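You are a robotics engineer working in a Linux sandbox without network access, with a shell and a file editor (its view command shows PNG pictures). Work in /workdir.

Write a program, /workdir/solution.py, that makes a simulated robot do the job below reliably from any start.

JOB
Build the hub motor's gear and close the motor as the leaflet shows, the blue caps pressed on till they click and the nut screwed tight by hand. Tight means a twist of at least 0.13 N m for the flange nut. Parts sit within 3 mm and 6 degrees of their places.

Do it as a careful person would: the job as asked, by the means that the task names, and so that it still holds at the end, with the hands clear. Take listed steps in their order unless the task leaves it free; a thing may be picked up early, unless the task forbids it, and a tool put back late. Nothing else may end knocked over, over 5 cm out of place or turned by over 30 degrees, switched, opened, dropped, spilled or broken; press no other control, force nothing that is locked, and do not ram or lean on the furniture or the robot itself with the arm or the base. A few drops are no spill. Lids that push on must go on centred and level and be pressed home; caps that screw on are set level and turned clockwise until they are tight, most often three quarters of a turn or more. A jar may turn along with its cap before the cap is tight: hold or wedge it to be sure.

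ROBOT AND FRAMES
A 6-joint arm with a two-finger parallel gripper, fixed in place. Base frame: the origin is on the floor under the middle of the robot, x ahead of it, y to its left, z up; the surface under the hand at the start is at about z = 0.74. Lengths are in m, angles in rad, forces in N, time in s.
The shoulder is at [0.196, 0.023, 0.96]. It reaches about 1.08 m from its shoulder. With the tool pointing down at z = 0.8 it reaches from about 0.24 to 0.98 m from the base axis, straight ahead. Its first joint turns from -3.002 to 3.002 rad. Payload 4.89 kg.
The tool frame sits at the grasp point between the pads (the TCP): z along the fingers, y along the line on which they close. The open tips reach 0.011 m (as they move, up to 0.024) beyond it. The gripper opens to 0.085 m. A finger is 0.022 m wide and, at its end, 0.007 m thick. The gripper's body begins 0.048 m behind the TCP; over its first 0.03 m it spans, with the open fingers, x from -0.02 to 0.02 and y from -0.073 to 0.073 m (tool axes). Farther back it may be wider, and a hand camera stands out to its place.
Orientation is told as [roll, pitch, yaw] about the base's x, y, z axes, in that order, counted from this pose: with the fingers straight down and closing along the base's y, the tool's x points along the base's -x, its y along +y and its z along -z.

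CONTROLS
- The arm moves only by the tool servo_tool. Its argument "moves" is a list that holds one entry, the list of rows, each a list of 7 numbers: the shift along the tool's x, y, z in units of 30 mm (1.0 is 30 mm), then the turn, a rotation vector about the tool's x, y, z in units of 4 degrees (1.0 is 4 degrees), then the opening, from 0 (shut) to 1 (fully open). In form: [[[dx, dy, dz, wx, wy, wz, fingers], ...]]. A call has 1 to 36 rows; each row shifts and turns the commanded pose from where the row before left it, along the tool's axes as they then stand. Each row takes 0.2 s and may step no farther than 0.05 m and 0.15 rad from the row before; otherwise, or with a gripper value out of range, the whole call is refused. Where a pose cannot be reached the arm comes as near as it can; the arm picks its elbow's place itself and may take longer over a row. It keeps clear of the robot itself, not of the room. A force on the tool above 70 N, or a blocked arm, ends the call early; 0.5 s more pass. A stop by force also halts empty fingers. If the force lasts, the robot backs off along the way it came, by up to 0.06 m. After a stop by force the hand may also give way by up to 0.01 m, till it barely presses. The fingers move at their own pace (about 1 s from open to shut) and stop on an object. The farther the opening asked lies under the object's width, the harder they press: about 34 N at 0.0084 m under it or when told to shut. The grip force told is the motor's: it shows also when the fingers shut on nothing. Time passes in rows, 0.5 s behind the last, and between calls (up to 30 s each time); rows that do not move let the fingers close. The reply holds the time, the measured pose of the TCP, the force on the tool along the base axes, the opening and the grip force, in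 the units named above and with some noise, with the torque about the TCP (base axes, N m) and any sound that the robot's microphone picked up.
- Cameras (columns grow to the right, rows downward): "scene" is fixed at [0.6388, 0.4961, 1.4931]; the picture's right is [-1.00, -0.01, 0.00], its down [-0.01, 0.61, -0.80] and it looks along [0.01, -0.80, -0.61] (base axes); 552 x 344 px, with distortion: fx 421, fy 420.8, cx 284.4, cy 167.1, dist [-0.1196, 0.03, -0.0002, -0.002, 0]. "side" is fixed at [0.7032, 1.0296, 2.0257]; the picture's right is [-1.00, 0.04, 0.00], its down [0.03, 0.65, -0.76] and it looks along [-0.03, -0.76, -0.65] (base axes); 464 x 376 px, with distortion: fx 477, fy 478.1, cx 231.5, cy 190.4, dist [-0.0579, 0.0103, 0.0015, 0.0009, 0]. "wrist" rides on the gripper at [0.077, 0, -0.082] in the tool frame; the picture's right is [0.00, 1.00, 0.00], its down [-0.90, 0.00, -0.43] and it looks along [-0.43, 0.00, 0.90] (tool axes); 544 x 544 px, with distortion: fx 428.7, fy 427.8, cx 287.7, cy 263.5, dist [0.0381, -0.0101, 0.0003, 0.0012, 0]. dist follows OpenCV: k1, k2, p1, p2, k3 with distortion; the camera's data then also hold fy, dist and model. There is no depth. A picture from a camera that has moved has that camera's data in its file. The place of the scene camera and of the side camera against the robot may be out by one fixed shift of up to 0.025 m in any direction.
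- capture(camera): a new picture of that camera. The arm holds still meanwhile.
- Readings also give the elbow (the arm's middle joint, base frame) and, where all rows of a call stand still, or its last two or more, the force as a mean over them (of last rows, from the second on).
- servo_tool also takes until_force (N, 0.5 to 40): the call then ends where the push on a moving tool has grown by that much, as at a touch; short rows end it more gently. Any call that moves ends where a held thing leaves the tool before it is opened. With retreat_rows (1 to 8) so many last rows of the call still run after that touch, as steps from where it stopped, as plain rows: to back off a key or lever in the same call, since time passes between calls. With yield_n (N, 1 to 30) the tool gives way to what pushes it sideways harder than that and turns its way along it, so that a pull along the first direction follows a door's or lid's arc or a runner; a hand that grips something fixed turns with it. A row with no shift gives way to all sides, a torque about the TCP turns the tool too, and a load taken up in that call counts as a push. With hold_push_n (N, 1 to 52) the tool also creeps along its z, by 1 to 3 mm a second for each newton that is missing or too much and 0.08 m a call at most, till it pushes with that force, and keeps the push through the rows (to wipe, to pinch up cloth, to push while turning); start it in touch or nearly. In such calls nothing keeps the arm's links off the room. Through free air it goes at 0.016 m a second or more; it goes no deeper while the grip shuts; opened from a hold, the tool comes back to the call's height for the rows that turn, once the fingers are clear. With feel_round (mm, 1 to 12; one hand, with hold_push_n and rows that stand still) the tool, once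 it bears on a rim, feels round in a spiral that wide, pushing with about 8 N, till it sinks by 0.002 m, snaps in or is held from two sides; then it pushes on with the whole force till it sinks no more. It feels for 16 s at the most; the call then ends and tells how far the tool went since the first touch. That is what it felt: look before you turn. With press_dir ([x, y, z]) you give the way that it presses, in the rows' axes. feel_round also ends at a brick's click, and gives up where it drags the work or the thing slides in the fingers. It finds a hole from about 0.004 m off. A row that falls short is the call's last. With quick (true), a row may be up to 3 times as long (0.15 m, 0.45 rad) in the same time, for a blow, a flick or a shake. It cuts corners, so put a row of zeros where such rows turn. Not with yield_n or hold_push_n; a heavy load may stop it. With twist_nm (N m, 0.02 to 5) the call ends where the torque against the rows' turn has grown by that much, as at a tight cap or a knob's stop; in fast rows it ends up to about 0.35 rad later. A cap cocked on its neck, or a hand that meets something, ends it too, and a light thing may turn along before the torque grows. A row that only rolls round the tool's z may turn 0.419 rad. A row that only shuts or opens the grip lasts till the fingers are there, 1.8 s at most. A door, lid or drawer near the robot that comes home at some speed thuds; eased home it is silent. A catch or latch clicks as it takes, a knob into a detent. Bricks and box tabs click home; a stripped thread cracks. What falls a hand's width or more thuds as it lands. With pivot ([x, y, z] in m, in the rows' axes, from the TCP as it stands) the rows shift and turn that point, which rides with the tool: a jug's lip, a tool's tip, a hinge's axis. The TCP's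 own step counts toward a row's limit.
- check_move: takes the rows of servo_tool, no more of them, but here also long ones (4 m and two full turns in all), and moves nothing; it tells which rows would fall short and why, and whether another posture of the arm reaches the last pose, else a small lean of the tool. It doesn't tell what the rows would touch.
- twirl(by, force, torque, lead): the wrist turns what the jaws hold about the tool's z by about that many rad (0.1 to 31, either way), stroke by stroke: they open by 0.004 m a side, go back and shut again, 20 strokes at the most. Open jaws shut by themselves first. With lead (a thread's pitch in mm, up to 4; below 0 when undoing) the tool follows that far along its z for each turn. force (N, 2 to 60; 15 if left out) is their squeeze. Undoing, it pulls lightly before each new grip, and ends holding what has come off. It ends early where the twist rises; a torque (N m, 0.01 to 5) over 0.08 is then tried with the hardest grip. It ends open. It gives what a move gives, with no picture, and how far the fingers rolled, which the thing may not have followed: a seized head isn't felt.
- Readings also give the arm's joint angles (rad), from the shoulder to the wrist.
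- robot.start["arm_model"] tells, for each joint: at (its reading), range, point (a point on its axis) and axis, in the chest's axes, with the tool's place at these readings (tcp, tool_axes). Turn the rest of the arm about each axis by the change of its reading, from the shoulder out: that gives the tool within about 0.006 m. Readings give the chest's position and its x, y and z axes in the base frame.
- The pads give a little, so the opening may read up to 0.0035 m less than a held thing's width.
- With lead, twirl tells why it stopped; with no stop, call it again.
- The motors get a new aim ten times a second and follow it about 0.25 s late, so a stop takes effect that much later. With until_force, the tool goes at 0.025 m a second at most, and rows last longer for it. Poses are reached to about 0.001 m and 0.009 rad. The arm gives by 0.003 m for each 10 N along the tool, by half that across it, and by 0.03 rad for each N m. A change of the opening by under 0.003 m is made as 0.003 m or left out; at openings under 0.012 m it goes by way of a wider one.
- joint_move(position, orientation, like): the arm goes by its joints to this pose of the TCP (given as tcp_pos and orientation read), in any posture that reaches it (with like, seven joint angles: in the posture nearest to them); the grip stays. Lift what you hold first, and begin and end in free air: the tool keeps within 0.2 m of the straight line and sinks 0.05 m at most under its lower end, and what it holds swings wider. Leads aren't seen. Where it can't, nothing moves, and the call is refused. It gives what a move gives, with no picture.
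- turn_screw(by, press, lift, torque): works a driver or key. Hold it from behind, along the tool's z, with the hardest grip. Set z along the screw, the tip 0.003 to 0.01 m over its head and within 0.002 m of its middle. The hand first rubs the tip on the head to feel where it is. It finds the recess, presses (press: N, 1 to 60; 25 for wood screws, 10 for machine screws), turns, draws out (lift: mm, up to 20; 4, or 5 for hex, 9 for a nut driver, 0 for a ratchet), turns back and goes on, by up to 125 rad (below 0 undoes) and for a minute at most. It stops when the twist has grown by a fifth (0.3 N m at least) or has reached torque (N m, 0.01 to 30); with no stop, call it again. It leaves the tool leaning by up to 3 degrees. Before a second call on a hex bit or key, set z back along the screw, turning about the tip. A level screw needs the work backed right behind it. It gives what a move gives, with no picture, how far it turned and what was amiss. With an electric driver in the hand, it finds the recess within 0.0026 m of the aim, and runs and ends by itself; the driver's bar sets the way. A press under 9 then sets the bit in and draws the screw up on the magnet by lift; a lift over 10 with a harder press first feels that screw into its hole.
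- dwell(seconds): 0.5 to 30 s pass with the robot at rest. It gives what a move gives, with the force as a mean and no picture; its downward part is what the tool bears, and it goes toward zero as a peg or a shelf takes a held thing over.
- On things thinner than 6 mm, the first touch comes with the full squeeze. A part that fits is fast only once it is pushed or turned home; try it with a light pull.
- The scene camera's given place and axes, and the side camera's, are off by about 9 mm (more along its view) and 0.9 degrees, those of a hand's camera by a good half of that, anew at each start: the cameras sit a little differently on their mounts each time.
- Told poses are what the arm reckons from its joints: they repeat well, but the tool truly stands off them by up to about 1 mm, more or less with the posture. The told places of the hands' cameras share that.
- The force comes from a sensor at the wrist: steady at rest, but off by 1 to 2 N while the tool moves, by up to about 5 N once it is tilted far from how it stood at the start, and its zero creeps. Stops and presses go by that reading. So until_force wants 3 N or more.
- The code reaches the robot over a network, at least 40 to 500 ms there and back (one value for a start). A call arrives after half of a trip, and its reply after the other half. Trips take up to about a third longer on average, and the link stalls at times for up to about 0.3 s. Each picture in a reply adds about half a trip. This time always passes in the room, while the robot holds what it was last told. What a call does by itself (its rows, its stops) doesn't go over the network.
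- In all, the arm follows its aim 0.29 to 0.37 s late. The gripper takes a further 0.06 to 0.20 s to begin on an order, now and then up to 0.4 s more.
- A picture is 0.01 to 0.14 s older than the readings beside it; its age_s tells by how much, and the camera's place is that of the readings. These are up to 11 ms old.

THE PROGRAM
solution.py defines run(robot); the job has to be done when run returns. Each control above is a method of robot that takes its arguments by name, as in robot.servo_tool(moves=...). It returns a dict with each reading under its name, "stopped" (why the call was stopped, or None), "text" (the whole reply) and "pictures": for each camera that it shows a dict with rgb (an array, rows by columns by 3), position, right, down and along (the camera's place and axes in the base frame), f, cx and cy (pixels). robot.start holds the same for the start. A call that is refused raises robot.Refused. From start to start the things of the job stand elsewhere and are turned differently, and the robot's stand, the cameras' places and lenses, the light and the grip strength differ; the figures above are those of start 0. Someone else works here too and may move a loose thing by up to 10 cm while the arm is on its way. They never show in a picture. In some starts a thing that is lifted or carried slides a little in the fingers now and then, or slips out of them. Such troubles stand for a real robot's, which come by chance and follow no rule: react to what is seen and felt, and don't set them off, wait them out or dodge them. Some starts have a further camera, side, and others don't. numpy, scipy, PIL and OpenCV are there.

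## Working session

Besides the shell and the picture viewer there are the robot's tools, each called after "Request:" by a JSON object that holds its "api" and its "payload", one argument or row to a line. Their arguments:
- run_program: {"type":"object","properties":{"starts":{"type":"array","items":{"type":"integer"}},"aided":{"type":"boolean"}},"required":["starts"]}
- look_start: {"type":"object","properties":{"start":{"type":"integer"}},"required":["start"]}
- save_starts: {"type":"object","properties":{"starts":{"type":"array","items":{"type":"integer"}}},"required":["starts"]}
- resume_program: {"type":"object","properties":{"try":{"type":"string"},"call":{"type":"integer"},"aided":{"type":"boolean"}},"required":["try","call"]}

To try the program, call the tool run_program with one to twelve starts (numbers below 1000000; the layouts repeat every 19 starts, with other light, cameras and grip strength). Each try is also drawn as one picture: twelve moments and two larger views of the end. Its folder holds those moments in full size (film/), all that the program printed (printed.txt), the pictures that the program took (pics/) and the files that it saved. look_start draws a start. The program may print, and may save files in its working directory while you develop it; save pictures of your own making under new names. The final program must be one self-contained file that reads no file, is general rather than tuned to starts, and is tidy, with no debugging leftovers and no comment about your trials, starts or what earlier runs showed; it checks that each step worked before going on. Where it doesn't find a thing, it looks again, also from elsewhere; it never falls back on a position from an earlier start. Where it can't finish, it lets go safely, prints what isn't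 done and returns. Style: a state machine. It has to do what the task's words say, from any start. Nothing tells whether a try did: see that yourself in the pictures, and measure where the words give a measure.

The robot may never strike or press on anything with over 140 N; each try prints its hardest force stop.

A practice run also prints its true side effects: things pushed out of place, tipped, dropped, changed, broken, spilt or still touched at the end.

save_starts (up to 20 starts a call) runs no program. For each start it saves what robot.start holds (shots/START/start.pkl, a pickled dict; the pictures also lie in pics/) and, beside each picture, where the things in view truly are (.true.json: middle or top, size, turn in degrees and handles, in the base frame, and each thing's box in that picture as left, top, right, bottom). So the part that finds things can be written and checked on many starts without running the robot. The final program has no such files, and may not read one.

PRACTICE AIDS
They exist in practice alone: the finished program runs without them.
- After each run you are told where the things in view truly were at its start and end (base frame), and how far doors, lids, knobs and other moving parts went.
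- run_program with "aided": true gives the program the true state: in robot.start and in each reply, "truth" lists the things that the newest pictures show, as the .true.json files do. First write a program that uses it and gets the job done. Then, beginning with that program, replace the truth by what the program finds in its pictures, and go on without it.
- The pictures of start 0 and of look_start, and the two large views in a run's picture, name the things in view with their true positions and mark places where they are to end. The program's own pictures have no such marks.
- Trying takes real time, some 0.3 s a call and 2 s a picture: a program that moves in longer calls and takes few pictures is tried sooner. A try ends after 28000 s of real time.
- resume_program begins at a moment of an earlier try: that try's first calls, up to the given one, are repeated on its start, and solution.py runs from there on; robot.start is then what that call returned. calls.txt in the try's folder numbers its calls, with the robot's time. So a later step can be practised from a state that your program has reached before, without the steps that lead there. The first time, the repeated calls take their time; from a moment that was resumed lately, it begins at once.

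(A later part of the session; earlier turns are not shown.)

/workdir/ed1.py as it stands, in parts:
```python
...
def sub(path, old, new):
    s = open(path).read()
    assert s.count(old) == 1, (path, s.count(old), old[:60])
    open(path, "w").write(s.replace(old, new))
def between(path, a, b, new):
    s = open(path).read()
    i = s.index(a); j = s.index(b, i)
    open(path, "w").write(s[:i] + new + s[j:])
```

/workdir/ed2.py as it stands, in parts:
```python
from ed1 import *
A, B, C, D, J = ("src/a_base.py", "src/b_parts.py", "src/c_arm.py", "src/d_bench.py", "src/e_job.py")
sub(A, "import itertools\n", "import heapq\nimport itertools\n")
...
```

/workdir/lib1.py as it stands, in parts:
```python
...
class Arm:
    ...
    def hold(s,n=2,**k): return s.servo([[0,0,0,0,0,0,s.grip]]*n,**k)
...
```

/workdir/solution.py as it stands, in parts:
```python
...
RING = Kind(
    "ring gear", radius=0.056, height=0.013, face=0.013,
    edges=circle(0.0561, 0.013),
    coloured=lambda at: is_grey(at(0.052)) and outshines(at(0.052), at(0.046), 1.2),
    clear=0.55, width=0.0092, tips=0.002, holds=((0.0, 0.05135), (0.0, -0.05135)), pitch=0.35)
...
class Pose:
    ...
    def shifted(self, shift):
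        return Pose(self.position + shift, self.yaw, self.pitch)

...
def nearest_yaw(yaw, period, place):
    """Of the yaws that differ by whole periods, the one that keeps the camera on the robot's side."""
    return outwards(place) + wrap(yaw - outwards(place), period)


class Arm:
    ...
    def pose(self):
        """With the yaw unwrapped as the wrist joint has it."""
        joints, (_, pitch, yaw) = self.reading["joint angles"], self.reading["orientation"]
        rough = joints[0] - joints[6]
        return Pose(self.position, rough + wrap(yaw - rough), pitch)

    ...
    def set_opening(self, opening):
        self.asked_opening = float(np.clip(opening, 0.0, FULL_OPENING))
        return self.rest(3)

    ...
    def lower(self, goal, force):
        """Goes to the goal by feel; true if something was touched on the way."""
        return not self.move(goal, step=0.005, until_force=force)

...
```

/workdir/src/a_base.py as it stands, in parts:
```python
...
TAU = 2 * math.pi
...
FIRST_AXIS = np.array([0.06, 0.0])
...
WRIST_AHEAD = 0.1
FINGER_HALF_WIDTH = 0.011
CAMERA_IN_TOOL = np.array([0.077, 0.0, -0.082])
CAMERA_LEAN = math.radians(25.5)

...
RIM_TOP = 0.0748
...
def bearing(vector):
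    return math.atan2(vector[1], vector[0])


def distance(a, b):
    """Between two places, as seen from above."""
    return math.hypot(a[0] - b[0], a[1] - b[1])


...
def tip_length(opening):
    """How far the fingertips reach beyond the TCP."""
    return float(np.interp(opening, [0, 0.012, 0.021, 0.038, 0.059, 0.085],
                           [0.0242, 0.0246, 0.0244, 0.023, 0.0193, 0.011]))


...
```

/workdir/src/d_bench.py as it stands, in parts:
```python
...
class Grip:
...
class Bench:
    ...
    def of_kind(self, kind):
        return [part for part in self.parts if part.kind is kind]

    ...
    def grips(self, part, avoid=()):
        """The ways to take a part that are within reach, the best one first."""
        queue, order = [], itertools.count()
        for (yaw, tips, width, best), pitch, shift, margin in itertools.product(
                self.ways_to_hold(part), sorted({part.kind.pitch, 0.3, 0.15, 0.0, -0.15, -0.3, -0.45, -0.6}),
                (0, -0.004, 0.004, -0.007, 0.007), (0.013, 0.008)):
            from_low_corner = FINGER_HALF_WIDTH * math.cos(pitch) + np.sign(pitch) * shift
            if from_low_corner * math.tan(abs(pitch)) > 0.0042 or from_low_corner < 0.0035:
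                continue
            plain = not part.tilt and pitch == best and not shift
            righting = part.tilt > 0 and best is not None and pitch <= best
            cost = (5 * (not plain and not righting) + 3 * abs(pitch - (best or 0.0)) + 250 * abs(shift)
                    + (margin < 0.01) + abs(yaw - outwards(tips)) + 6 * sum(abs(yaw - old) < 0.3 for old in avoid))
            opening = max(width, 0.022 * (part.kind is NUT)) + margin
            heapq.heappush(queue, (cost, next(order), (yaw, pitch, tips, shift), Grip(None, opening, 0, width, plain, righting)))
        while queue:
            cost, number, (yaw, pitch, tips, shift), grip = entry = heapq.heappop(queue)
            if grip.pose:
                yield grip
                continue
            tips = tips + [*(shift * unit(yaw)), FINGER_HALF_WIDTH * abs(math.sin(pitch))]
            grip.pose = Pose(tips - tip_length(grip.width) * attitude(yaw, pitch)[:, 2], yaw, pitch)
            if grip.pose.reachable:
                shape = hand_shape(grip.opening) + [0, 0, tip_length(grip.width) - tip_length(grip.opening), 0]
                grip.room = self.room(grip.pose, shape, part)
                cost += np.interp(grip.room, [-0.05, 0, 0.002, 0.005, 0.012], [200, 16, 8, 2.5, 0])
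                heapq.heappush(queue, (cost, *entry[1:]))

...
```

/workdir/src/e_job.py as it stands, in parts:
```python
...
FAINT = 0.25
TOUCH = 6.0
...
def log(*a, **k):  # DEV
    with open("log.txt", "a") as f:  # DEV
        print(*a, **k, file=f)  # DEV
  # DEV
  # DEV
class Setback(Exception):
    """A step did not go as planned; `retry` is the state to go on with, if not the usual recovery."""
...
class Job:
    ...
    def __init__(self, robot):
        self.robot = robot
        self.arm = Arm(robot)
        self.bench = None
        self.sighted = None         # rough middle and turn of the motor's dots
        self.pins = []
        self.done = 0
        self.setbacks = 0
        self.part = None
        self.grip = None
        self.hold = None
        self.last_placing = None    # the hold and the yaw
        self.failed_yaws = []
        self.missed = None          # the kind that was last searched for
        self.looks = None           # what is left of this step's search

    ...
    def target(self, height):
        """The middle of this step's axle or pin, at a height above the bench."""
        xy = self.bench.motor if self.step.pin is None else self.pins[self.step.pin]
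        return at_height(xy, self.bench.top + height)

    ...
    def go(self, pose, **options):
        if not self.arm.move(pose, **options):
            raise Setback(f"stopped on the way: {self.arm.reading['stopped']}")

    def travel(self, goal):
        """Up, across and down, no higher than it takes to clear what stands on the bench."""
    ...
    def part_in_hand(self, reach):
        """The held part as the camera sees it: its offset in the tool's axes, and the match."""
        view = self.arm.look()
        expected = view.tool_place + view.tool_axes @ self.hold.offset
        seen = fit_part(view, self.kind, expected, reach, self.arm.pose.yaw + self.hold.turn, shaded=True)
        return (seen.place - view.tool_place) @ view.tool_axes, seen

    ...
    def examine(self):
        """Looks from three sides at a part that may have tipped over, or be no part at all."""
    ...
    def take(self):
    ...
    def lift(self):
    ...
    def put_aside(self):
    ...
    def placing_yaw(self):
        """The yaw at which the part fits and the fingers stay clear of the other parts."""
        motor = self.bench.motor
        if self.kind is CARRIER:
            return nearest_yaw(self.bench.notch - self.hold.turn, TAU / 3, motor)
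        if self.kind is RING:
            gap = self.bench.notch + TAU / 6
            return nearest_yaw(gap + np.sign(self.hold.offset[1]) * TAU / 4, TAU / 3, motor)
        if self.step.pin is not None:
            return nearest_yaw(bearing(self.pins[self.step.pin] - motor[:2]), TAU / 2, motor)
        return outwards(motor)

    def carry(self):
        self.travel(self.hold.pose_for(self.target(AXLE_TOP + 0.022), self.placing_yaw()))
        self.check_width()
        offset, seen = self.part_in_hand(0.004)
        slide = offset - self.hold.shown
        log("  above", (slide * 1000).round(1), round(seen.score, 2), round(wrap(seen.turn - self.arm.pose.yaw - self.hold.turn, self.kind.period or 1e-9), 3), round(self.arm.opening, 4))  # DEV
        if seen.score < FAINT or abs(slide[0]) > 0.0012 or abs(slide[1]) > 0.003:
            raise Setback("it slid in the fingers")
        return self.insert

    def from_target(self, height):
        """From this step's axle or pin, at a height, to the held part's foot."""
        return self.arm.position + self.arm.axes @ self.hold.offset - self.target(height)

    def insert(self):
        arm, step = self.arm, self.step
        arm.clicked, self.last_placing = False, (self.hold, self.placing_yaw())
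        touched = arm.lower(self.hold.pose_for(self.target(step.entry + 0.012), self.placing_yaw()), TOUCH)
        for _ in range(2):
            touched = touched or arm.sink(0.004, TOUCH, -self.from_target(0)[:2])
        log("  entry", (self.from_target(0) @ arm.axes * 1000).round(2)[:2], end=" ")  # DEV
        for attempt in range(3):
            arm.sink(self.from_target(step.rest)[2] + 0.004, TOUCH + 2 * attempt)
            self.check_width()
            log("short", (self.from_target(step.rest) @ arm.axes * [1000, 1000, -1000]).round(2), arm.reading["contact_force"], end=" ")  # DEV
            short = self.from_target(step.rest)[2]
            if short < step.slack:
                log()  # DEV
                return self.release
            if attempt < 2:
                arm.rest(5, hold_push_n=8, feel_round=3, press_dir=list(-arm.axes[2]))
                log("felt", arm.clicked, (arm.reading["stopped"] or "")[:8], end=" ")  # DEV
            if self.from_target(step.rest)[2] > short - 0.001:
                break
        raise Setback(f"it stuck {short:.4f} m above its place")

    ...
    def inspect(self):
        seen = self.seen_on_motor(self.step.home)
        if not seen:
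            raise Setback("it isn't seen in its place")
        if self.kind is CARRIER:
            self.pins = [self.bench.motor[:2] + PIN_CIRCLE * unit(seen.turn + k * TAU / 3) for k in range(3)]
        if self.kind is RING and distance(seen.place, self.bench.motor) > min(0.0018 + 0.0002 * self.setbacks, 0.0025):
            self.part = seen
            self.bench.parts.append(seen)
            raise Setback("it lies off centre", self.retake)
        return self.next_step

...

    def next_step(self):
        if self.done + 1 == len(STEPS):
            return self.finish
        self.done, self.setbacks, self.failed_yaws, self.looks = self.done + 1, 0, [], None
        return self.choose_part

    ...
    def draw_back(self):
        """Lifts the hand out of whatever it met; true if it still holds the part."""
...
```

```bash
cd /workdir && for d in runs/016_start{38,43,50} runs/017_start{57,60,61,62,63,64}; do echo $d; sed -n '/ring gear hover/,/motor cover hover/p' $d/printed.txt | grep -v 'cover hover\|put aside\|!!' | cut -c1-170; done; for s in 65 66 68 69 70 72 73; do echo $s; sed -n '/ring gear hover/,/motor cover hover/p' runs/018_start$s/log.txt | grep -v 'hover\|put aside\|!!' | cut -c1-170; done
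```

```text
runs/016_start38
ring gear hover [-0.1 -0.7  0. ] 0.9 room 0.037 True -0.65 0.35
  grip [-2.3 51.4 30.1] [-2.4 -0.7 -0.9] 0.82 0.0092
  above [ 0.4 -0.5  0.1] 0.72 -0.0 0.0092
  entry [35.99  0.08] short [0.56 0.29 0.27] [-0.1, 0.3, -1.2] 
  seated [ 1.56 -0.56] 0.61 True 0.784 
runs/016_start43
ring gear hover [0. 0. 0.] 0.89 room 0.034 True -0.79 0.35
  grip [-2.4 51.4 29.9] [-2.1  0.1 -0.8] 0.83 0.0092
  above [ 0.4 -0.7  0.2] 0.68 -0.0 0.0092
  entry [36.89  0.12] short [ 1.12 -0.16  0.76] [-0.2, 0.8, -2.7] 
  seated [ 1.11 -0.89] 0.56 True 0.785 
runs/016_start50
ring gear hover [0.3 0.3 0. ] 0.93 room 0.043 True -0.79 0.35
  grip [ -1.4 -51.3  29.1] [-2.7 -0.9 -1. ] 0.94 0.0091
  above [-0.3  0.1 -0.1] 0.94 0.0 0.0091
  entry [35.86  0.74] short [0.62 0.62 1.59] [0.5, -0.7, -3.2] 
  seated [ 2.78 -1.33] 0.59 True 0.787 ring gear: it isn't seen in its place
   at 480.1 inspect
The ring gear wasn't found.
Not done: ring gear, motor cover, axle spacer, flange nut
runs/017_start57
ring gear hover [-1.  -0.1  0. ] 0.86 room 0.037 True -0.65 0.35
  grip [-1.8 51.4 29.2] [-2.4 -0.6 -0.9] 0.89 0.0092
  above [ 0.3 -0.5  0.4] 0.81 0.0 0.0092
  entry [35.46 -0.35] short [0.52 0.12 0.63] [0.4, -0.3, -1.3] 
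  seated [ 0.97 -0.42] 0.58 0.781
runs/017_start60
ring gear hover [ 0.7 -1.1  0. ] 0.73 room 0.049 True -0.52 0.35
  grip [-3.  51.3 30.5] [-0.3 -0.3 -0.1] 0.94 0.0091
  above [-1.2 -0.  -0.4] 0.92 -0.0 0.0091
  entry [34.9   0.21] short [ 0.76 -0.26  2.33] [-0.3, -1.2, -2.0] felt False  ring gear: it stuck 0.0024 m above its place
   at 526.5 insert
ring gear hover [ 6.  -1.1  0. ] 0.9 room 0.015 True -0.65 0.35
  grip [ -2.2 -51.3  29.6] [ 0.2 -0.6  0.1] 0.96 0.0091
  above [-0.6 -0.3 -0.2] 0.88 0.0 0.0091
  entry [34.75 -1.26] short [ 0.29 -0.38  0.97] [-0.9, -0.5, -2.5] 
  seated [-0.97 -1.25] 0.63 0.781
runs/017_start61
ring gear hover [-0.4 -0.6  0. ] 0.83 room 0.03 True -0.65 0.35
  grip [-2.8 51.4 30.3] [-2.9  0.2 -1.1] 0.93 0.0092
  above [-0.3  0.4  0.2] 0.85 -0.0 0.0092
  entry [35.41  0.18] short [0.46 0.51 0.56] [-0.6, -0.3, -0.1] 
  seated [1.53 0.56] 0.61 0.783
ring gear: it lies off centre
   at 469.0 inspect
  grip [-5.  51.4 29.5] [-0.2 -0.9 -0.1] 0.5 0.0092
  above [0.3 1.3 0.1] 0.88 0.0 0.0092
  entry [34.7   0.48] short [0.43 0.69 0.05] [0.1, -0.9, -1.1] 
  seated [0.28 1.11] 0.58 0.783
runs/017_start62
ring gear hover [ 0.1 -0.3  0. ] 0.9 room 0.034 True -0.78 0.35
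  grip [-1.6 51.4 29.8] [-2.5  0.5 -0.9] 0.95 0.0092
  above [-1.   0.2 -0.1] 0.79 0.0 0.0092
  entry [36.15  0.07] short [ 1.23 -0.26  1.93] [0.6, 0.1, -2.3] felt False  ring gear: it stuck 0.0022 m above its place
   at 632.2 insert
ring gear hover [2.5 0.1 0. ] 0.91 room 0.019 True -0.78 0.35
  grip [ -2.9 -51.3  29.8] [-1.3  0.2 -0.5] 0.97 0.0092
ring gear: stopped on the way: stopped in row 5: the held thing left the tool; the commanded pose is now the measured one
   at 669.5 carry
ring gear hover [0. 0. 0.] 0.89 room 0.04 True -0.78 0.35
  grip [-2.  51.4 30.1] [-1.8  0.5 -0.6] 0.96 0.0092
  above [ 0.1 -0.2  0.2] 0.82 0.0 0.0092
  entry [3.55e+01 1.00e-02] short [ 0.88 -0.21  0.66] [0.7, -0.4, -3.8] 
  seated [0.56 0.  ] 0.58 0.782
runs/017_start63
ring gear hover [-0.3 -0.8  0. ] 0.92 room 0.052 True -0.65 0.35
  grip [-1.6 51.4 29.1] [-2.2  0.6 -0.8] 0.78 0.0094
  above [-0.4 -0.4  0.1] 0.69 -0.0 0.0094
  entry [34.35  0.72] short [0.29 0.76 1.18] [-0.4, 0.1, -3.6] 
  seated [1.53 0.97] 0.58 0.785
ring gear: it lies off centre
   at 453.3 inspect
  grip [-4.2 51.3 28.5] [0.2 0.9 0.1] 0.6 0.0094
  above [-0.1 -0.7 -0. ] 0.7 0.0 0.0094
  entry [35.12 -0.48] short [-0.42  0.12  0.32] [-0.2, -0.1, -4.1] 
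  seated [0.97 0.28] 0.56 0.785
runs/017_start64
ring gear hover [-0.3 -0.1  0. ] 0.89 room 0.031 True -0.65 0.35
  grip [-1.7 51.4 30. ] [-1.4 -0.8 -0.5] 0.82 0.0096
  above [-3.8 -0.9 -1.3] 0.54 -0.0 0.0089
ring gear: it slid in the fingers
   at 570.7 carry
ring gear hover [ 4.7 -1.9  0. ] 0.88 room 0.104 True -0.13 0.35
  grip [ -2.2 -51.4  29.4] [-1.1 -0.9 -0.4] 0.8 0.0092
  above [-0.1 -0.4 -0. ] 0.84 -0.0 0.0092
  entry [35.24 -1.22] short [ 0.8  -1.07  1.07] [-0.5, -0.2, -1.2] 
  seated [-1.39 -1.81] 0.59 0.78
ring gear: it lies off centre
   at 625.5 inspect
  grip [ -3.7 -51.4  28.4] [ 0.8 -1.1  0.3] 0.58 0.0092
  above [-0.2  0.  -0.1] 0.84 -0.0 0.0092
  entry [35.09 -0.34] short [-0.   -0.41  0.58] [-0.2, -0.6, -0.9] 
  seated [ 0.   -1.25] 0.58 0.78
65
  grip [ -2.3 -51.3  29.6] [-0.9  0.6 -0.3] 0.85 0.0096
  above [-0.3 -0.2 -0.1] 0.72 0.0 0.0096
  entry [35.46 -0.54] short [-0.63  0.02  0.84] [0.2, -0.4, -1.9] 
  seated [-0.14 -1.11] 0.56 0.781
66
  grip [ -1.5 -51.4  29.4] [-1.7 -0.  -0.6] 0.9 0.0097
  above [-0.  -0.   0.1] 0.87 0.0 0.0097
  entry [34.62 -0.74] short [-0.04 -0.17  0.68] [-0.9, 0.7, -1.0] 
  seated [-0.14 -0.56] 0.62 0.78
68
  grip [ -1.2 -51.3  30. ] [-0.9  0.6 -0.3] 0.84 0.0092
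  above [ 0.1 -0.4  0. ] 0.8 -0.0 0.0092
  entry [35.62  0.14] short [-0.25  0.32  0.57] [0.4, -0.1, -0.8] 
  seated [-0.14 -0.69] 0.58 0.787
69
  grip [ -2.3 -51.4  29.5] [-2.7  0.9 -1. ] 0.91 0.0091
  above [-0.  -0.1  0.3] 0.91 -0.0 0.0091
  entry [35.09 -0.26] short [-0.06  0.12  0.58] [0.4, -0.4, -2.3] 
  seated [-0.56  0.  ] 0.54 0.777
70
  grip [-2.7 51.4 29.4] [ 1.7 -0.9  0.6] 0.93 0.0092
  above [-0.4  0.4 -0.3] 0.94 0.0 0.0092
  entry [35.77 -0.81] short [0.27 0.54 0.45] [-0.9, 0.0, -2.9] 
  seated [ 0.56 -0.14] 0.58 0.781
72
  grip [ -1.3 -51.3  30.5] [-1.3 -0.2 -0.5] 0.82 0.0092
  above [0.1 0.4 0.1] 0.76 -0.0 0.0092
  entry [36.53 -0.82] short [ 0.67 -0.33  0.22] [0.8, -1.1, -1.6] 
  seated [-0.14 -0.97] 0.59 0.783
73
  grip [ -1.3 -51.3  29.4] [-2.5 -1.1 -0.9] 0.96 0.0093
  above [-0.2 -0.3  0.2] 0.87 0.0 0.0093
  entry [35.76  0.12] short [0.95 0.67 0.55] [-0.6, 0.1, -1.5] 
  seated [ 1.11 -0.56] 0.51 0.783
```

```bash
cd /workdir && python3 - <<'E'
from ed1 import *
p='src/e_job.py'
sub(p,'''        offset, seen = self.part_in_hand(0.004)
''','''        offset, seen = self.part_in_hand(0.006 if self.kind is RING else 0.004)
''')
sub(p,'''        if seen.score < FAINT or abs(slide[0]) > 0.0012 or abs(slide[1]) > 0.003:
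            raise Setback("it slid in the fingers")
''','''        if seen.score > FAINT and self.kind is RING:
            self.hold.offset = offset       # held by its wall, it may swing a little
        elif seen.score < FAINT or abs(slide[0]) > 0.0012 or abs(slide[1]) > 0.003:
            raise Setback("it slid in the fingers")
''')
sub(p,'''        arm.clicked, self.last_placing = False, (self.hold, self.placing_yaw())
''','''        arm.clicked = False
''')
sub(p,'''        self.last_placing = None    # the hold and the yaw
''','''        self.ring_offset = None     # from the axle
''')
between(p,'''        if self.kind is RING and distance(seen.place, self.bench.motor)''','    def next_step','''        if self.kind is RING:
            self.ring_offset = (seen.place - self.bench.motor) * [1, 1, 0]
            if np.linalg.norm(self.ring_offset) > min(0.0015 + 0.0003 * self.setbacks, 0.0025):
                raise Setback("it lies off centre", self.centre_ring)
        return self.next_step

    def centre_ring(self):
        """Pushes the ring to the middle with the side of the closed fingers."""
        away = self.ring_offset / np.linalg.norm(self.ring_offset)
        centred = Pose(self.target(RIM_TOP + 0.004 + tip_length(0.0)) + (RING.radius + FINGER_THICKNESS) * away,
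                       nearest_yaw(bearing(away) + TAU / 4, TAU / 2, self.bench.motor))
        beside = centred.shifted(self.ring_offset + 0.004 * away)
        self.arm.set_opening(0.0)
        self.travel(beside.shifted([0, 0, 0.025]))
        if not self.arm.lower(beside, TOUCH):
            self.arm.lower(centred, TOUCH)
            log("  nudged", ((self.arm.position - centred.position) @ away * 1000).round(1), self.arm.reading["contact_force"])  # DEV
        self.go(beside, step=0.005)
        return self.inspect

''')
sub('src/a_base.py','FINGER_HALF_WIDTH = 0.011\n','FINGER_HALF_WIDTH = 0.011\nFINGER_THICKNESS = 0.0075\n')
sub('src/d_bench.py','''            heapq.heappush(queue, (cost, next(order), (yaw, pitch, tips, shift), Grip(None, opening, 0, width, plain, righting)))
''','''            grip = Grip(None, opening, 0.0, width, plain, righting)
            heapq.heappush(queue, (cost, next(order), (yaw, pitch, tips, shift), grip))
''')
sub('src/d_bench.py','''            cost, number, (yaw, pitch, tips, shift), grip = entry''','''            cost, _, (yaw, pitch, tips, shift), grip = entry''')
E
cat > dev_tip2.py <<'E'


class Tipper(Job):
    """Turns each small part over once or twice before its step, then forgets how it lies."""
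    def choose_part(self):
        if self.done in self.todo:
            times = self.todo.pop(self.done)
            bench, kind = self.bench, self.kind
            part = self.part = min(bench.of_kind(kind), key=lambda p: abs(distance(p.place, FIRST_AXIS) - 0.65))
            try:
                self.grip = next(g for g in bench.grips(part) if g.pose.pitch == -0.45)
                self.grip.plain, self.grip.righting = False, True
                self.take(); self.lift(); self.put_aside()
                if times == 2:
                    self.examine()
                    part = self.part
                    if part and part.tilt:
                        mid = part.middle
                        part.tilt, part.turn = TAU / 4, part.turn + math.pi
                        part.place = mid - part.axis * kind.height / 2
                        self.grip = next(g for g in bench.grips(part) if g.righting)
                        self.take(); self.lift(); self.put_aside()
                log("== tipped", kind.name, times)
            except (Setback, StopIteration) as e:
                log("== tipping failed", kind.name, e); self.draw_back()
            return self.begin_search
        return super().choose_part()


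def run(robot):
    job = Tipper(robot)
    rng = np.random.default_rng(int(robot.start["pictures"]["wrist"]["rgb"].sum()))
    job.todo = {k: int(rng.integers(1, 3)) for k in (1, 4, 7, 10, 11)}
    job.run()
E
./build.sh dev_tip2.py; python3 -c "
import importlib.util as u;s=u.spec_from_file_location('s','solution.py');m=u.module_from_spec(s);import sys;sys.modules['s']=m;s.loader.exec_module(m);print('ok')"; grep -n 'self.search\|last_placing\|retake\|may_lie' src/*.py
```

```text
1565 solution.py
ok
src/e_job.py:247:        return self.search
src/e_job.py:297:            return self.begin_search if self.looks is None else self.search
```

Request:
{"api": "run_program", "payload": {
  "starts": [0,5,71,74],
  "aided": true
}}

```text
start 0: the program ran to its end; ended at 2610 s after 1135 calls; force stops 0; side effects: none; picture: runs/022_start0/film.png
truly, at the start (base frame, m): planet carrier middle [0.828, -0.262, 0.754], turned -133.0 degrees; sun gear middle [0.778, -0.194, 0.751], turned -133.0 degrees; planet gear middle [0.918, -0.157, 0.746], turned -8.0 degrees; planet gear middle [0.837, -0.106, 0.746], turned 93.0 degrees; planet gear middle [0.979, -0.183, 0.746], turned -134.0 degrees; ring gear middle [0.53, -0.396, 0.746], turned -105.0 degrees; motor cover middle [0.453, -0.585, 0.763], turned 96.0 degrees; axle spacer middle [0.536, -0.203, 0.746], turned -176.0 degrees; pin cap middle [0.74, -0.049, 0.745], turned 153.0 degrees; pin cap middle [0.625, -0.114, 0.745], turned -104.0 degrees; pin cap middle [0.756, -0.147, 0.745], turned 61.0 degrees; flange nut middle [0.583, -0.296, 0.747], turned -107.0 degrees
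truly, at the end (base frame, m): planet carrier middle [0.692, -0.338, 0.82], turned -135.0 degrees; sun gear middle [0.686, -0.333, 0.826], turned 79.0 degrees; planet gear middle [0.693, -0.304, 0.821], turned -101.0 degrees; planet gear middle [0.707, -0.353, 0.821], turned 57.0 degrees; planet gear middle [0.657, -0.34, 0.821], turned 9.0 degrees; ring gear middle [0.685, -0.333, 0.822], turned -80.0 degrees; motor cover middle [0.686, -0.332, 0.838], turned 120.0 degrees; axle spacer middle [0.686, -0.332, 0.866], turned -102.0 degrees; flange nut middle [0.686, -0.332, 0.879], turned 60.0 degrees; hub motor leaflet middle [0.843, -0.514, 0.873], turned -137.0 degrees
ring gear: it lies off centre
ring gear: it lies off centre
ring gear: it lies off centre
flange nut: it isn't where it was seen
flange nut: it isn't where it was seen
flange nut: it isn't where it was seen
flange nut: it isn't where it was seen
flange nut: it isn't where it was seen
flange nut: it isn't where it was seen
flange nut: it isn't where it was seen
flange nut: it isn't where it was seen
The gear is built and the motor is closed.

start 5: the program ran to its end; ended at 1487 s after 671 calls; force stops 0; side effects: none; picture: runs/022_start5/film.png
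truly, at the start (base frame, m): planet carrier middle [0.846, -0.201, 0.754], turned 101.0 degrees; sun gear middle [0.622, -0.106, 0.751], turned 161.0 degrees; planet gear middle [0.729, -0.143, 0.746], turned 154.0 degrees; planet gear middle [0.716, 0.036, 0.746], turned -77.0 degrees; planet gear middle [0.871, 0.052, 0.746], turned -52.0 degrees; ring gear middle [0.4, -0.333, 0.746], turned -38.0 degrees; motor cover middle [0.355, -0.526, 0.763], turned 136.0 degrees; axle spacer middle [0.483, -0.133, 0.746], turned -52.0 degrees; pin cap middle [0.545, -0.129, 0.745], turned 154.0 degrees; pin cap middle [0.556, 0.041, 0.745], turned -174.0 degrees; pin cap middle [0.744, 0.091, 0.745], turned 120.0 degrees; flange nut middle [0.238, -0.376, 0.747], turned -174.0 degrees
truly, at the end (base frame, m): planet carrier middle [0.572, -0.228, 0.82], turned 105.0 degrees; sun gear middle [0.58, -0.226, 0.826], turned 162.0 degrees; planet gear middle [0.602, -0.247, 0.821], turned 125.0 degrees; planet gear middle [0.588, -0.197, 0.821], turned 176.0 degrees; planet gear middle [0.551, -0.233, 0.821], turned -49.0 degrees; ring gear middle [0.58, -0.226, 0.822], turned 0.0 degrees; motor cover middle [0.58, -0.226, 0.838], turned 172.0 degrees; axle spacer middle [0.58, -0.226, 0.866], turned 149.0 degrees; pin cap middle [0.551, -0.233, 0.833], turned 47.0 degrees; flange nut middle [0.58, -0.226, 0.879], turned -178.0 degrees; hub motor leaflet middle [0.711, -0.497, 0.873], turned -140.0 degrees
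planet gear 2: the fingers closed to 0.0000 m
The gear is built and the motor is closed.

start 71: the program crashed; ended at 863 s after 324 calls; force stops 0; side effects: none; picture: runs/022_start71/film.png
truly, at the start (base frame, m): planet carrier middle [0.794, 0.201, 0.754], turned -20.0 degrees; sun gear middle [0.569, 0.036, 0.751], turned 138.0 degrees; planet gear middle [0.77, -0.066, 0.746], turned -22.0 degrees; planet gear middle [0.745, 0.082, 0.746], turned 53.0 degrees; planet gear middle [0.905, 0.0, 0.746], turned 88.0 degrees; ring gear middle [0.459, -0.306, 0.746], turned -55.0 degrees; motor cover middle [0.282, -0.398, 0.763], turned 151.0 degrees; axle spacer middle [0.389, -0.151, 0.746], turned 53.0 degrees; pin cap middle [0.482, -0.073, 0.745], turned -98.0 degrees; pin cap middle [0.592, -0.004, 0.745], turned 160.0 degrees; pin cap middle [0.68, 0.049, 0.745], turned -59.0 degrees; flange nut middle [0.265, -0.174, 0.747], turned -71.0 degrees
truly, at the end (base frame, m): planet carrier middle [0.586, -0.161, 0.82], turned -135.0 degrees; sun gear middle [0.608, 0.071, 0.752], turned 155.0 degrees; planet gear middle [0.77, -0.066, 0.746], turned -22.0 degrees; planet gear middle [0.745, 0.082, 0.746], turned 53.0 degrees; planet gear middle [0.905, 0.0, 0.746], turned 88.0 degrees; ring gear middle [0.459, -0.306, 0.746], turned -55.0 degrees; motor cover middle [0.282, -0.398, 0.763], turned 151.0 degrees; axle spacer middle [0.389, -0.151, 0.746], turned 53.0 degrees; pin cap middle [0.482, -0.073, 0.745], turned -98.0 degrees; pin cap middle [0.592, -0.004, 0.745], turned 160.0 degrees; pin cap middle [0.68, 0.049, 0.745], turned -59.0 degrees; flange nut middle [0.265, -0.174, 0.747], turned -71.0 degrees;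 gear grease box middle [1.237, -0.12, 0.795], turned -133.0 degrees; shaft seal box middle [1.149, -0.209, 0.777], turned -139.0 degrees
Traceback (most recent call last):
  File "solution.py", line 1565, in run
    job.run()
    ~~~~~~~^^
  File "solution.py", line 1041, in run
    state = state()
  File "solution.py", line 1217, in examine
    self.part = fit_lying_part(views, self.kind, at_height(middle, bench.top), 0.012) if views else None
                ~~~~~~~~~~~~~~^^^^^^^^^^^^^^^^^^^^^^^^^^^^^^^^^^^^^^^^^^^^^^^^^^^^^^^
  File "solution.py", line 584, in fit_lying_part
    matched += (-runs.conj() ** 2 / abs(runs) @ edges[rows, columns]).real
                                                ~~~~~^^^^^^^^^^^^^^^
IndexError: index 177 is out of bounds for axis 1 with size 177

start 74: the program crashed; ended at 673 s after 253 calls; force stops 0; side effects: none; picture: runs/022_start74/film.png
truly, at the start (base frame, m): planet carrier middle [0.91, -0.126, 0.754], turned 161.0 degrees; sun gear middle [0.669, -0.014, 0.751], turned 136.0 degrees; planet gear middle [0.812, 0.072, 0.746], turned -115.0 degrees; planet gear middle [0.979, 0.114, 0.746], turned 8.0 degrees; planet gear middle [1.007, -0.035, 0.746], turned 60.0 degrees; ring gear middle [0.563, -0.441, 0.746], turned 43.0 degrees; motor cover middle [0.358, -0.358, 0.763], turned -76.0 degrees; axle spacer middle [0.539, -0.316, 0.746], turned -161.0 degrees; pin cap middle [0.727, -0.072, 0.745], turned 180.0 degrees; pin cap middle [0.775, -0.054, 0.745], turned 32.0 degrees; pin cap middle [0.761, 0.118, 0.745], turned -131.0 degrees; flange nut middle [0.568, -0.113, 0.747], turned 134.0 degrees
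truly, at the end (base frame, m): planet carrier middle [0.678, -0.193, 0.82], turned 105.0 degrees; sun gear middle [0.651, -0.024, 0.752], turned 143.0 degrees; planet gear middle [0.812, 0.072, 0.746], turned -115.0 degrees; planet gear middle [0.979, 0.114, 0.746], turned 8.0 degrees; planet gear middle [1.007, -0.035, 0.746], turned 60.0 degrees; ring gear middle [0.563, -0.441, 0.746], turned 43.0 degrees; motor cover middle [0.358, -0.358, 0.763], turned -76.0 degrees; axle spacer middle [0.539, -0.316, 0.746], turned -161.0 degrees; pin cap middle [0.727, -0.072, 0.745], turned 180.0 degrees; pin cap middle [0.775, -0.054, 0.745], turned 32.0 degrees; pin cap middle [0.761, 0.118, 0.745], turned -131.0 degrees; flange nut middle [0.568, -0.113, 0.747], turned 134.0 degrees; shaft seal box middle [1.255, -0.243, 0.777], turned -139.0 degrees; gear grease box middle [1.344, -0.155, 0.795], turned -133.0 degrees
Traceback (most recent call last):
  File "solution.py", line 1565, in run
    job.run()
    ~~~~~~~^^
  File "solution.py", line 1041, in run
    state = state()
  File "solution.py", line 1217, in examine
    self.part = fit_lying_part(views, self.kind, at_height(middle, bench.top), 0.012) if views else None
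                ~~~~~~~~~~~~~~^^^^^^^^^^^^^^^^^^^^^^^^^^^^^^^^^^^^^^^^^^^^^^^^^^^^^^^
  File "solution.py", line 584, in fit_lying_part
    matched += (-runs.conj() ** 2 / abs(runs) @ edges[rows, columns]).real
                                                ~~~~~^^^^^^^^^^^^^^^
IndexError: index 177 is out of bounds for axis 1 with size 177
```

```bash
cd /workdir; for s in 71 74; do echo == $s; sed -n '/put aside/,$p' runs/022_start$s/log.txt | sed 's/np.float64//g; s/array//g' | cut -c1-200 | head -40; done
```

```text
== 71
  put aside [0.607 0.071 0.74 ] 1.13 1.1 [-0.1 -0.3 12.9]
  examine 3 (([0.613, 0.078, 0.752]), 1.78, (1.22), (0.49))
  put aside [0.607 0.071 0.74 ] 1.13 1.1 [-0.2  0.5 15.8]
== tipped sun gear 2
  search [(([0.611, 0.084, 0.74 ]), 0.53)]
  examine 3 (([0.61 , 0.085, 0.751]), 3.14, (4.36), (0.68))
  put aside [0.607 0.071 0.74 ] 1.13 1.1 [ 0.8  0.1 13.9]
  search [(([0.607, 0.069, 0.74 ]), 0.0), (([ 0.827, -0.122,  0.74 ]), 0.0), (([0.847, 0.189, 0.74 ]), 0.0), (([0.751, 0.304, 0.74 ]), 0.0), (([0.847, 0.282, 0.74 ]), 0.0), (([0.81 , 0.228, 0.74 ]), 0
  examine 3 (([0.607, 0.073, 0.752]), 1.78, (4.36), (0.46))
  examine 3 (([ 0.839, -0.133,  0.752]), 1.78, (2.44), (0.21))
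  examine 3 (([0.853, 0.201, 0.752]), 1.78, (4.01), (0.14))
  examine 3 (([0.763, 0.303, 0.752]), 1.78, (0.7), (0.16))
  examine 3 (([0.852, 0.288, 0.752]), 1.78, (2.44), (0.13))
  examine 3 (([0.818, 0.239, 0.752]), 1.78, (4.01), (0.15))
  examine 3 (([0.489, 0.079, 0.752]), 1.78, (2.44), (0.18))
  examine 3 (([0.605, 0.149, 0.752]), 1.78, (2.27), (0.15))
  examine 3 (([0.643, 0.232, 0.752]), 1.78, (5.59), (0.18))
  examine 3 (([0.617, 0.207, 0.752]), 1.78, (5.41), (0.18))
  search [(([0.836, 0.202, 0.74 ]), 0.0), (([ 0.809, -0.14 ,  0.74 ]), 0.0), (([0.754, 0.287, 0.74 ]), 0.0), (([0.837, 0.25 , 0.74 ]), 0.0), (([0.491, 0.055, 0.74 ]), 0.0)]
  examine 3 (([0.842, 0.214, 0.752]), 1.78, (2.27), (0.18))
  examine 3 (([ 0.821, -0.151,  0.752]), 1.78, (2.44), (0.22))
  examine 3 (([0.75 , 0.278, 0.752]), 1.78, (3.84), (0.16))
  examine 3 (([0.83 , 0.241, 0.752]), 1.78, (2.44), (0.16))
  examine 3 (([0.499, 0.045, 0.752]), 1.78, (2.44), (0.19))
  search [(([0.949, 0.089, 0.74 ]), 0.0), (([ 1.056, -0.15 ,  0.74 ]), 0.0), (([1.042, 0.055, 0.74 ]), 0.0), (([ 0.602, -0.362,  0.74 ]), 0.0), (([ 0.784, -0.179,  0.74 ]), 0.0), (([0.964, 0.002, 0.74
  examine 3 (([0.957, 0.098, 0.752]), 1.78, (4.01), (0.18))
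  examine 2 (([ 1.068, -0.144,  0.752]), 1.78, (0.7), (0.2))
  examine 3 (([1.047, 0.058, 0.752]), 1.78, (5.59), (0.13))
  examine 3 (([ 0.608, -0.37 ,  0.752]), 1.78, (5.41), (0.23))
  examine 3 (([ 0.793, -0.18 ,  0.752]), 1.78, (2.44), (0.25))
  examine 3 (([ 0.963, -0.009,  0.752]), 1.78, (2.27), (0.25))
  examine 2 (([ 1.055, -0.103,  0.752]), 1.78, (2.44), (0.07))
  examine 3 (([ 0.905, -0.197,  0.752]), 1.78, (2.27), (0.27))
  examine 2 (([ 1.045, -0.176,  0.752]), 1.78, (2.62), (0.11))
  examine 3 (([0.999, 0.029, 0.752]), 1.78, (2.27), (0.17))
  examine 1 (([ 1.009, -0.267,  0.752]), 1.78, (0.52), (0.07))
  examine 3 (([ 0.703, -0.27 ,  0.752]), 1.78, (2.27), (0.23))
  search [(([0.882, 0.168, 0.74 ]), 0.0), (([1.155, 0.188, 0.74 ]), 0.0), (([ 1.116, -0.119,  0.74 ]), 0.0), (([1.078, 0.025, 0.74 ]), 0.0), (([ 0.944, -0.245,  0.74 ]), 0.0), (([1.182, 0.061, 0.74 ])
  examine 3 (([0.888, 0.18 , 0.752]), 1.78, (2.44), (0.19))
== 74
  put aside [ 0.645 -0.035  0.74 ] 0.94 1.1 [-0.3  0.3 13. ]
== tipped sun gear 1
  search [(([ 0.651, -0.022,  0.74 ]), 0.0), (([0.795, 0.213, 0.74 ]), 0.0), (([ 0.558, -0.017,  0.74 ]), 0.0), (([0.561, 0.133, 0.74 ]), 0.0), (([0.701, 0.126, 0.74 ]), 0.0), (([0.654, 0.079, 0.74 ])
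  examine 3 (([ 0.651, -0.026,  0.752]), 1.78, (1.05), (0.45))
  examine 3 (([0.783, 0.217, 0.752]), 1.78, (2.27), (0.18))
  examine 3 (([ 0.546, -0.005,  0.752]), 1.78, (2.27), (0.21))
  examine 3 (([0.553, 0.122, 0.752]), 1.78, (2.27), (0.25))
  examine 3 (([0.711, 0.114, 0.752]), 1.78, (2.44), (0.18))
  examine 3 (([0.642, 0.091, 0.752]), 1.78, (2.44), (0.19))
  examine 3 (([0.687, 0.183, 0.752]), 1.78, (5.59), (0.26))
  search [(([ 0.889, -0.205,  0.74 ]), 0.0), (([0.742, 0.163, 0.74 ]), 0.0), (([ 0.535, -0.043,  0.74 ]), 0.0), (([0.548, 0.114, 0.74 ]), 0.0), (([0.633, 0.057, 0.74 ]), 0.0)]
  examine 3 (([ 0.9  , -0.212,  0.752]), 1.78, (2.27), (0.26))
  examine 3 (([0.752, 0.155, 0.752]), 1.78, (2.44), (0.19))
  examine 3 (([ 0.547, -0.05 ,  0.752]), 1.78, (2.44), (0.19))
  examine 3 (([0.542, 0.109, 0.752]), 1.78, (2.27), (0.27))
  examine 3 (([0.621, 0.069, 0.752]), 1.78, (2.44), (0.22))
  search [(([1.058, 0.055, 0.74 ]), 0.0), (([ 0.71 , -0.397,  0.74 ]), 0.0), (([ 1.177, -0.188,  0.74 ]), 0.0), (([ 1.179, -0.063,  0.74 ]), 0.0), (([ 1.057, -0.053,  0.74 ]), 0.0), (([ 1.102, -0.303,
  examine 3 (([1.067, 0.063, 0.752]), 1.78, (0.87), (0.21))
  examine 3 (([ 0.721, -0.402,  0.752]), 1.78, (5.41), (0.22))
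  examine 2 (([ 1.165, -0.2  ,  0.751]), 3.14, (0.35), (0.07))
  examine 3 (([ 1.177, -0.07 ,  0.751]), 3.14, (0.35), (0.07))
  examine 3 (([ 1.055, -0.062,  0.752]), 1.78, (2.27), (0.25))
  examine 1 (([ 1.091, -0.315,  0.752]), 1.78, (0.35), (0.22))
  examine 3 (([ 0.794, -0.321,  0.752]), 1.78, (2.27), (0.25))
  examine 2 (([ 1.004, -0.237,  0.752]), 1.78, (4.01), (0.27))
  examine 3 (([ 1.162, -0.127,  0.751]), 3.14, (0.7), (0.05))
  search [(([0.911, 0.208, 0.74 ]), 0.0), (([ 1.07 , -0.318,  0.74 ]), 0.0), (([1.12 , 0.255, 0.74 ]), 0.0), (([ 1.05, -0.3 ,  0.74]), 0.0), (([ 1.118, -0.324,  0.74 ]), 0.0), (([0.947, 0.175, 0.74 ])
  examine 3 (([0.917, 0.213, 0.752]), 1.78, (2.44), (0.16))
  examine 0 None
```

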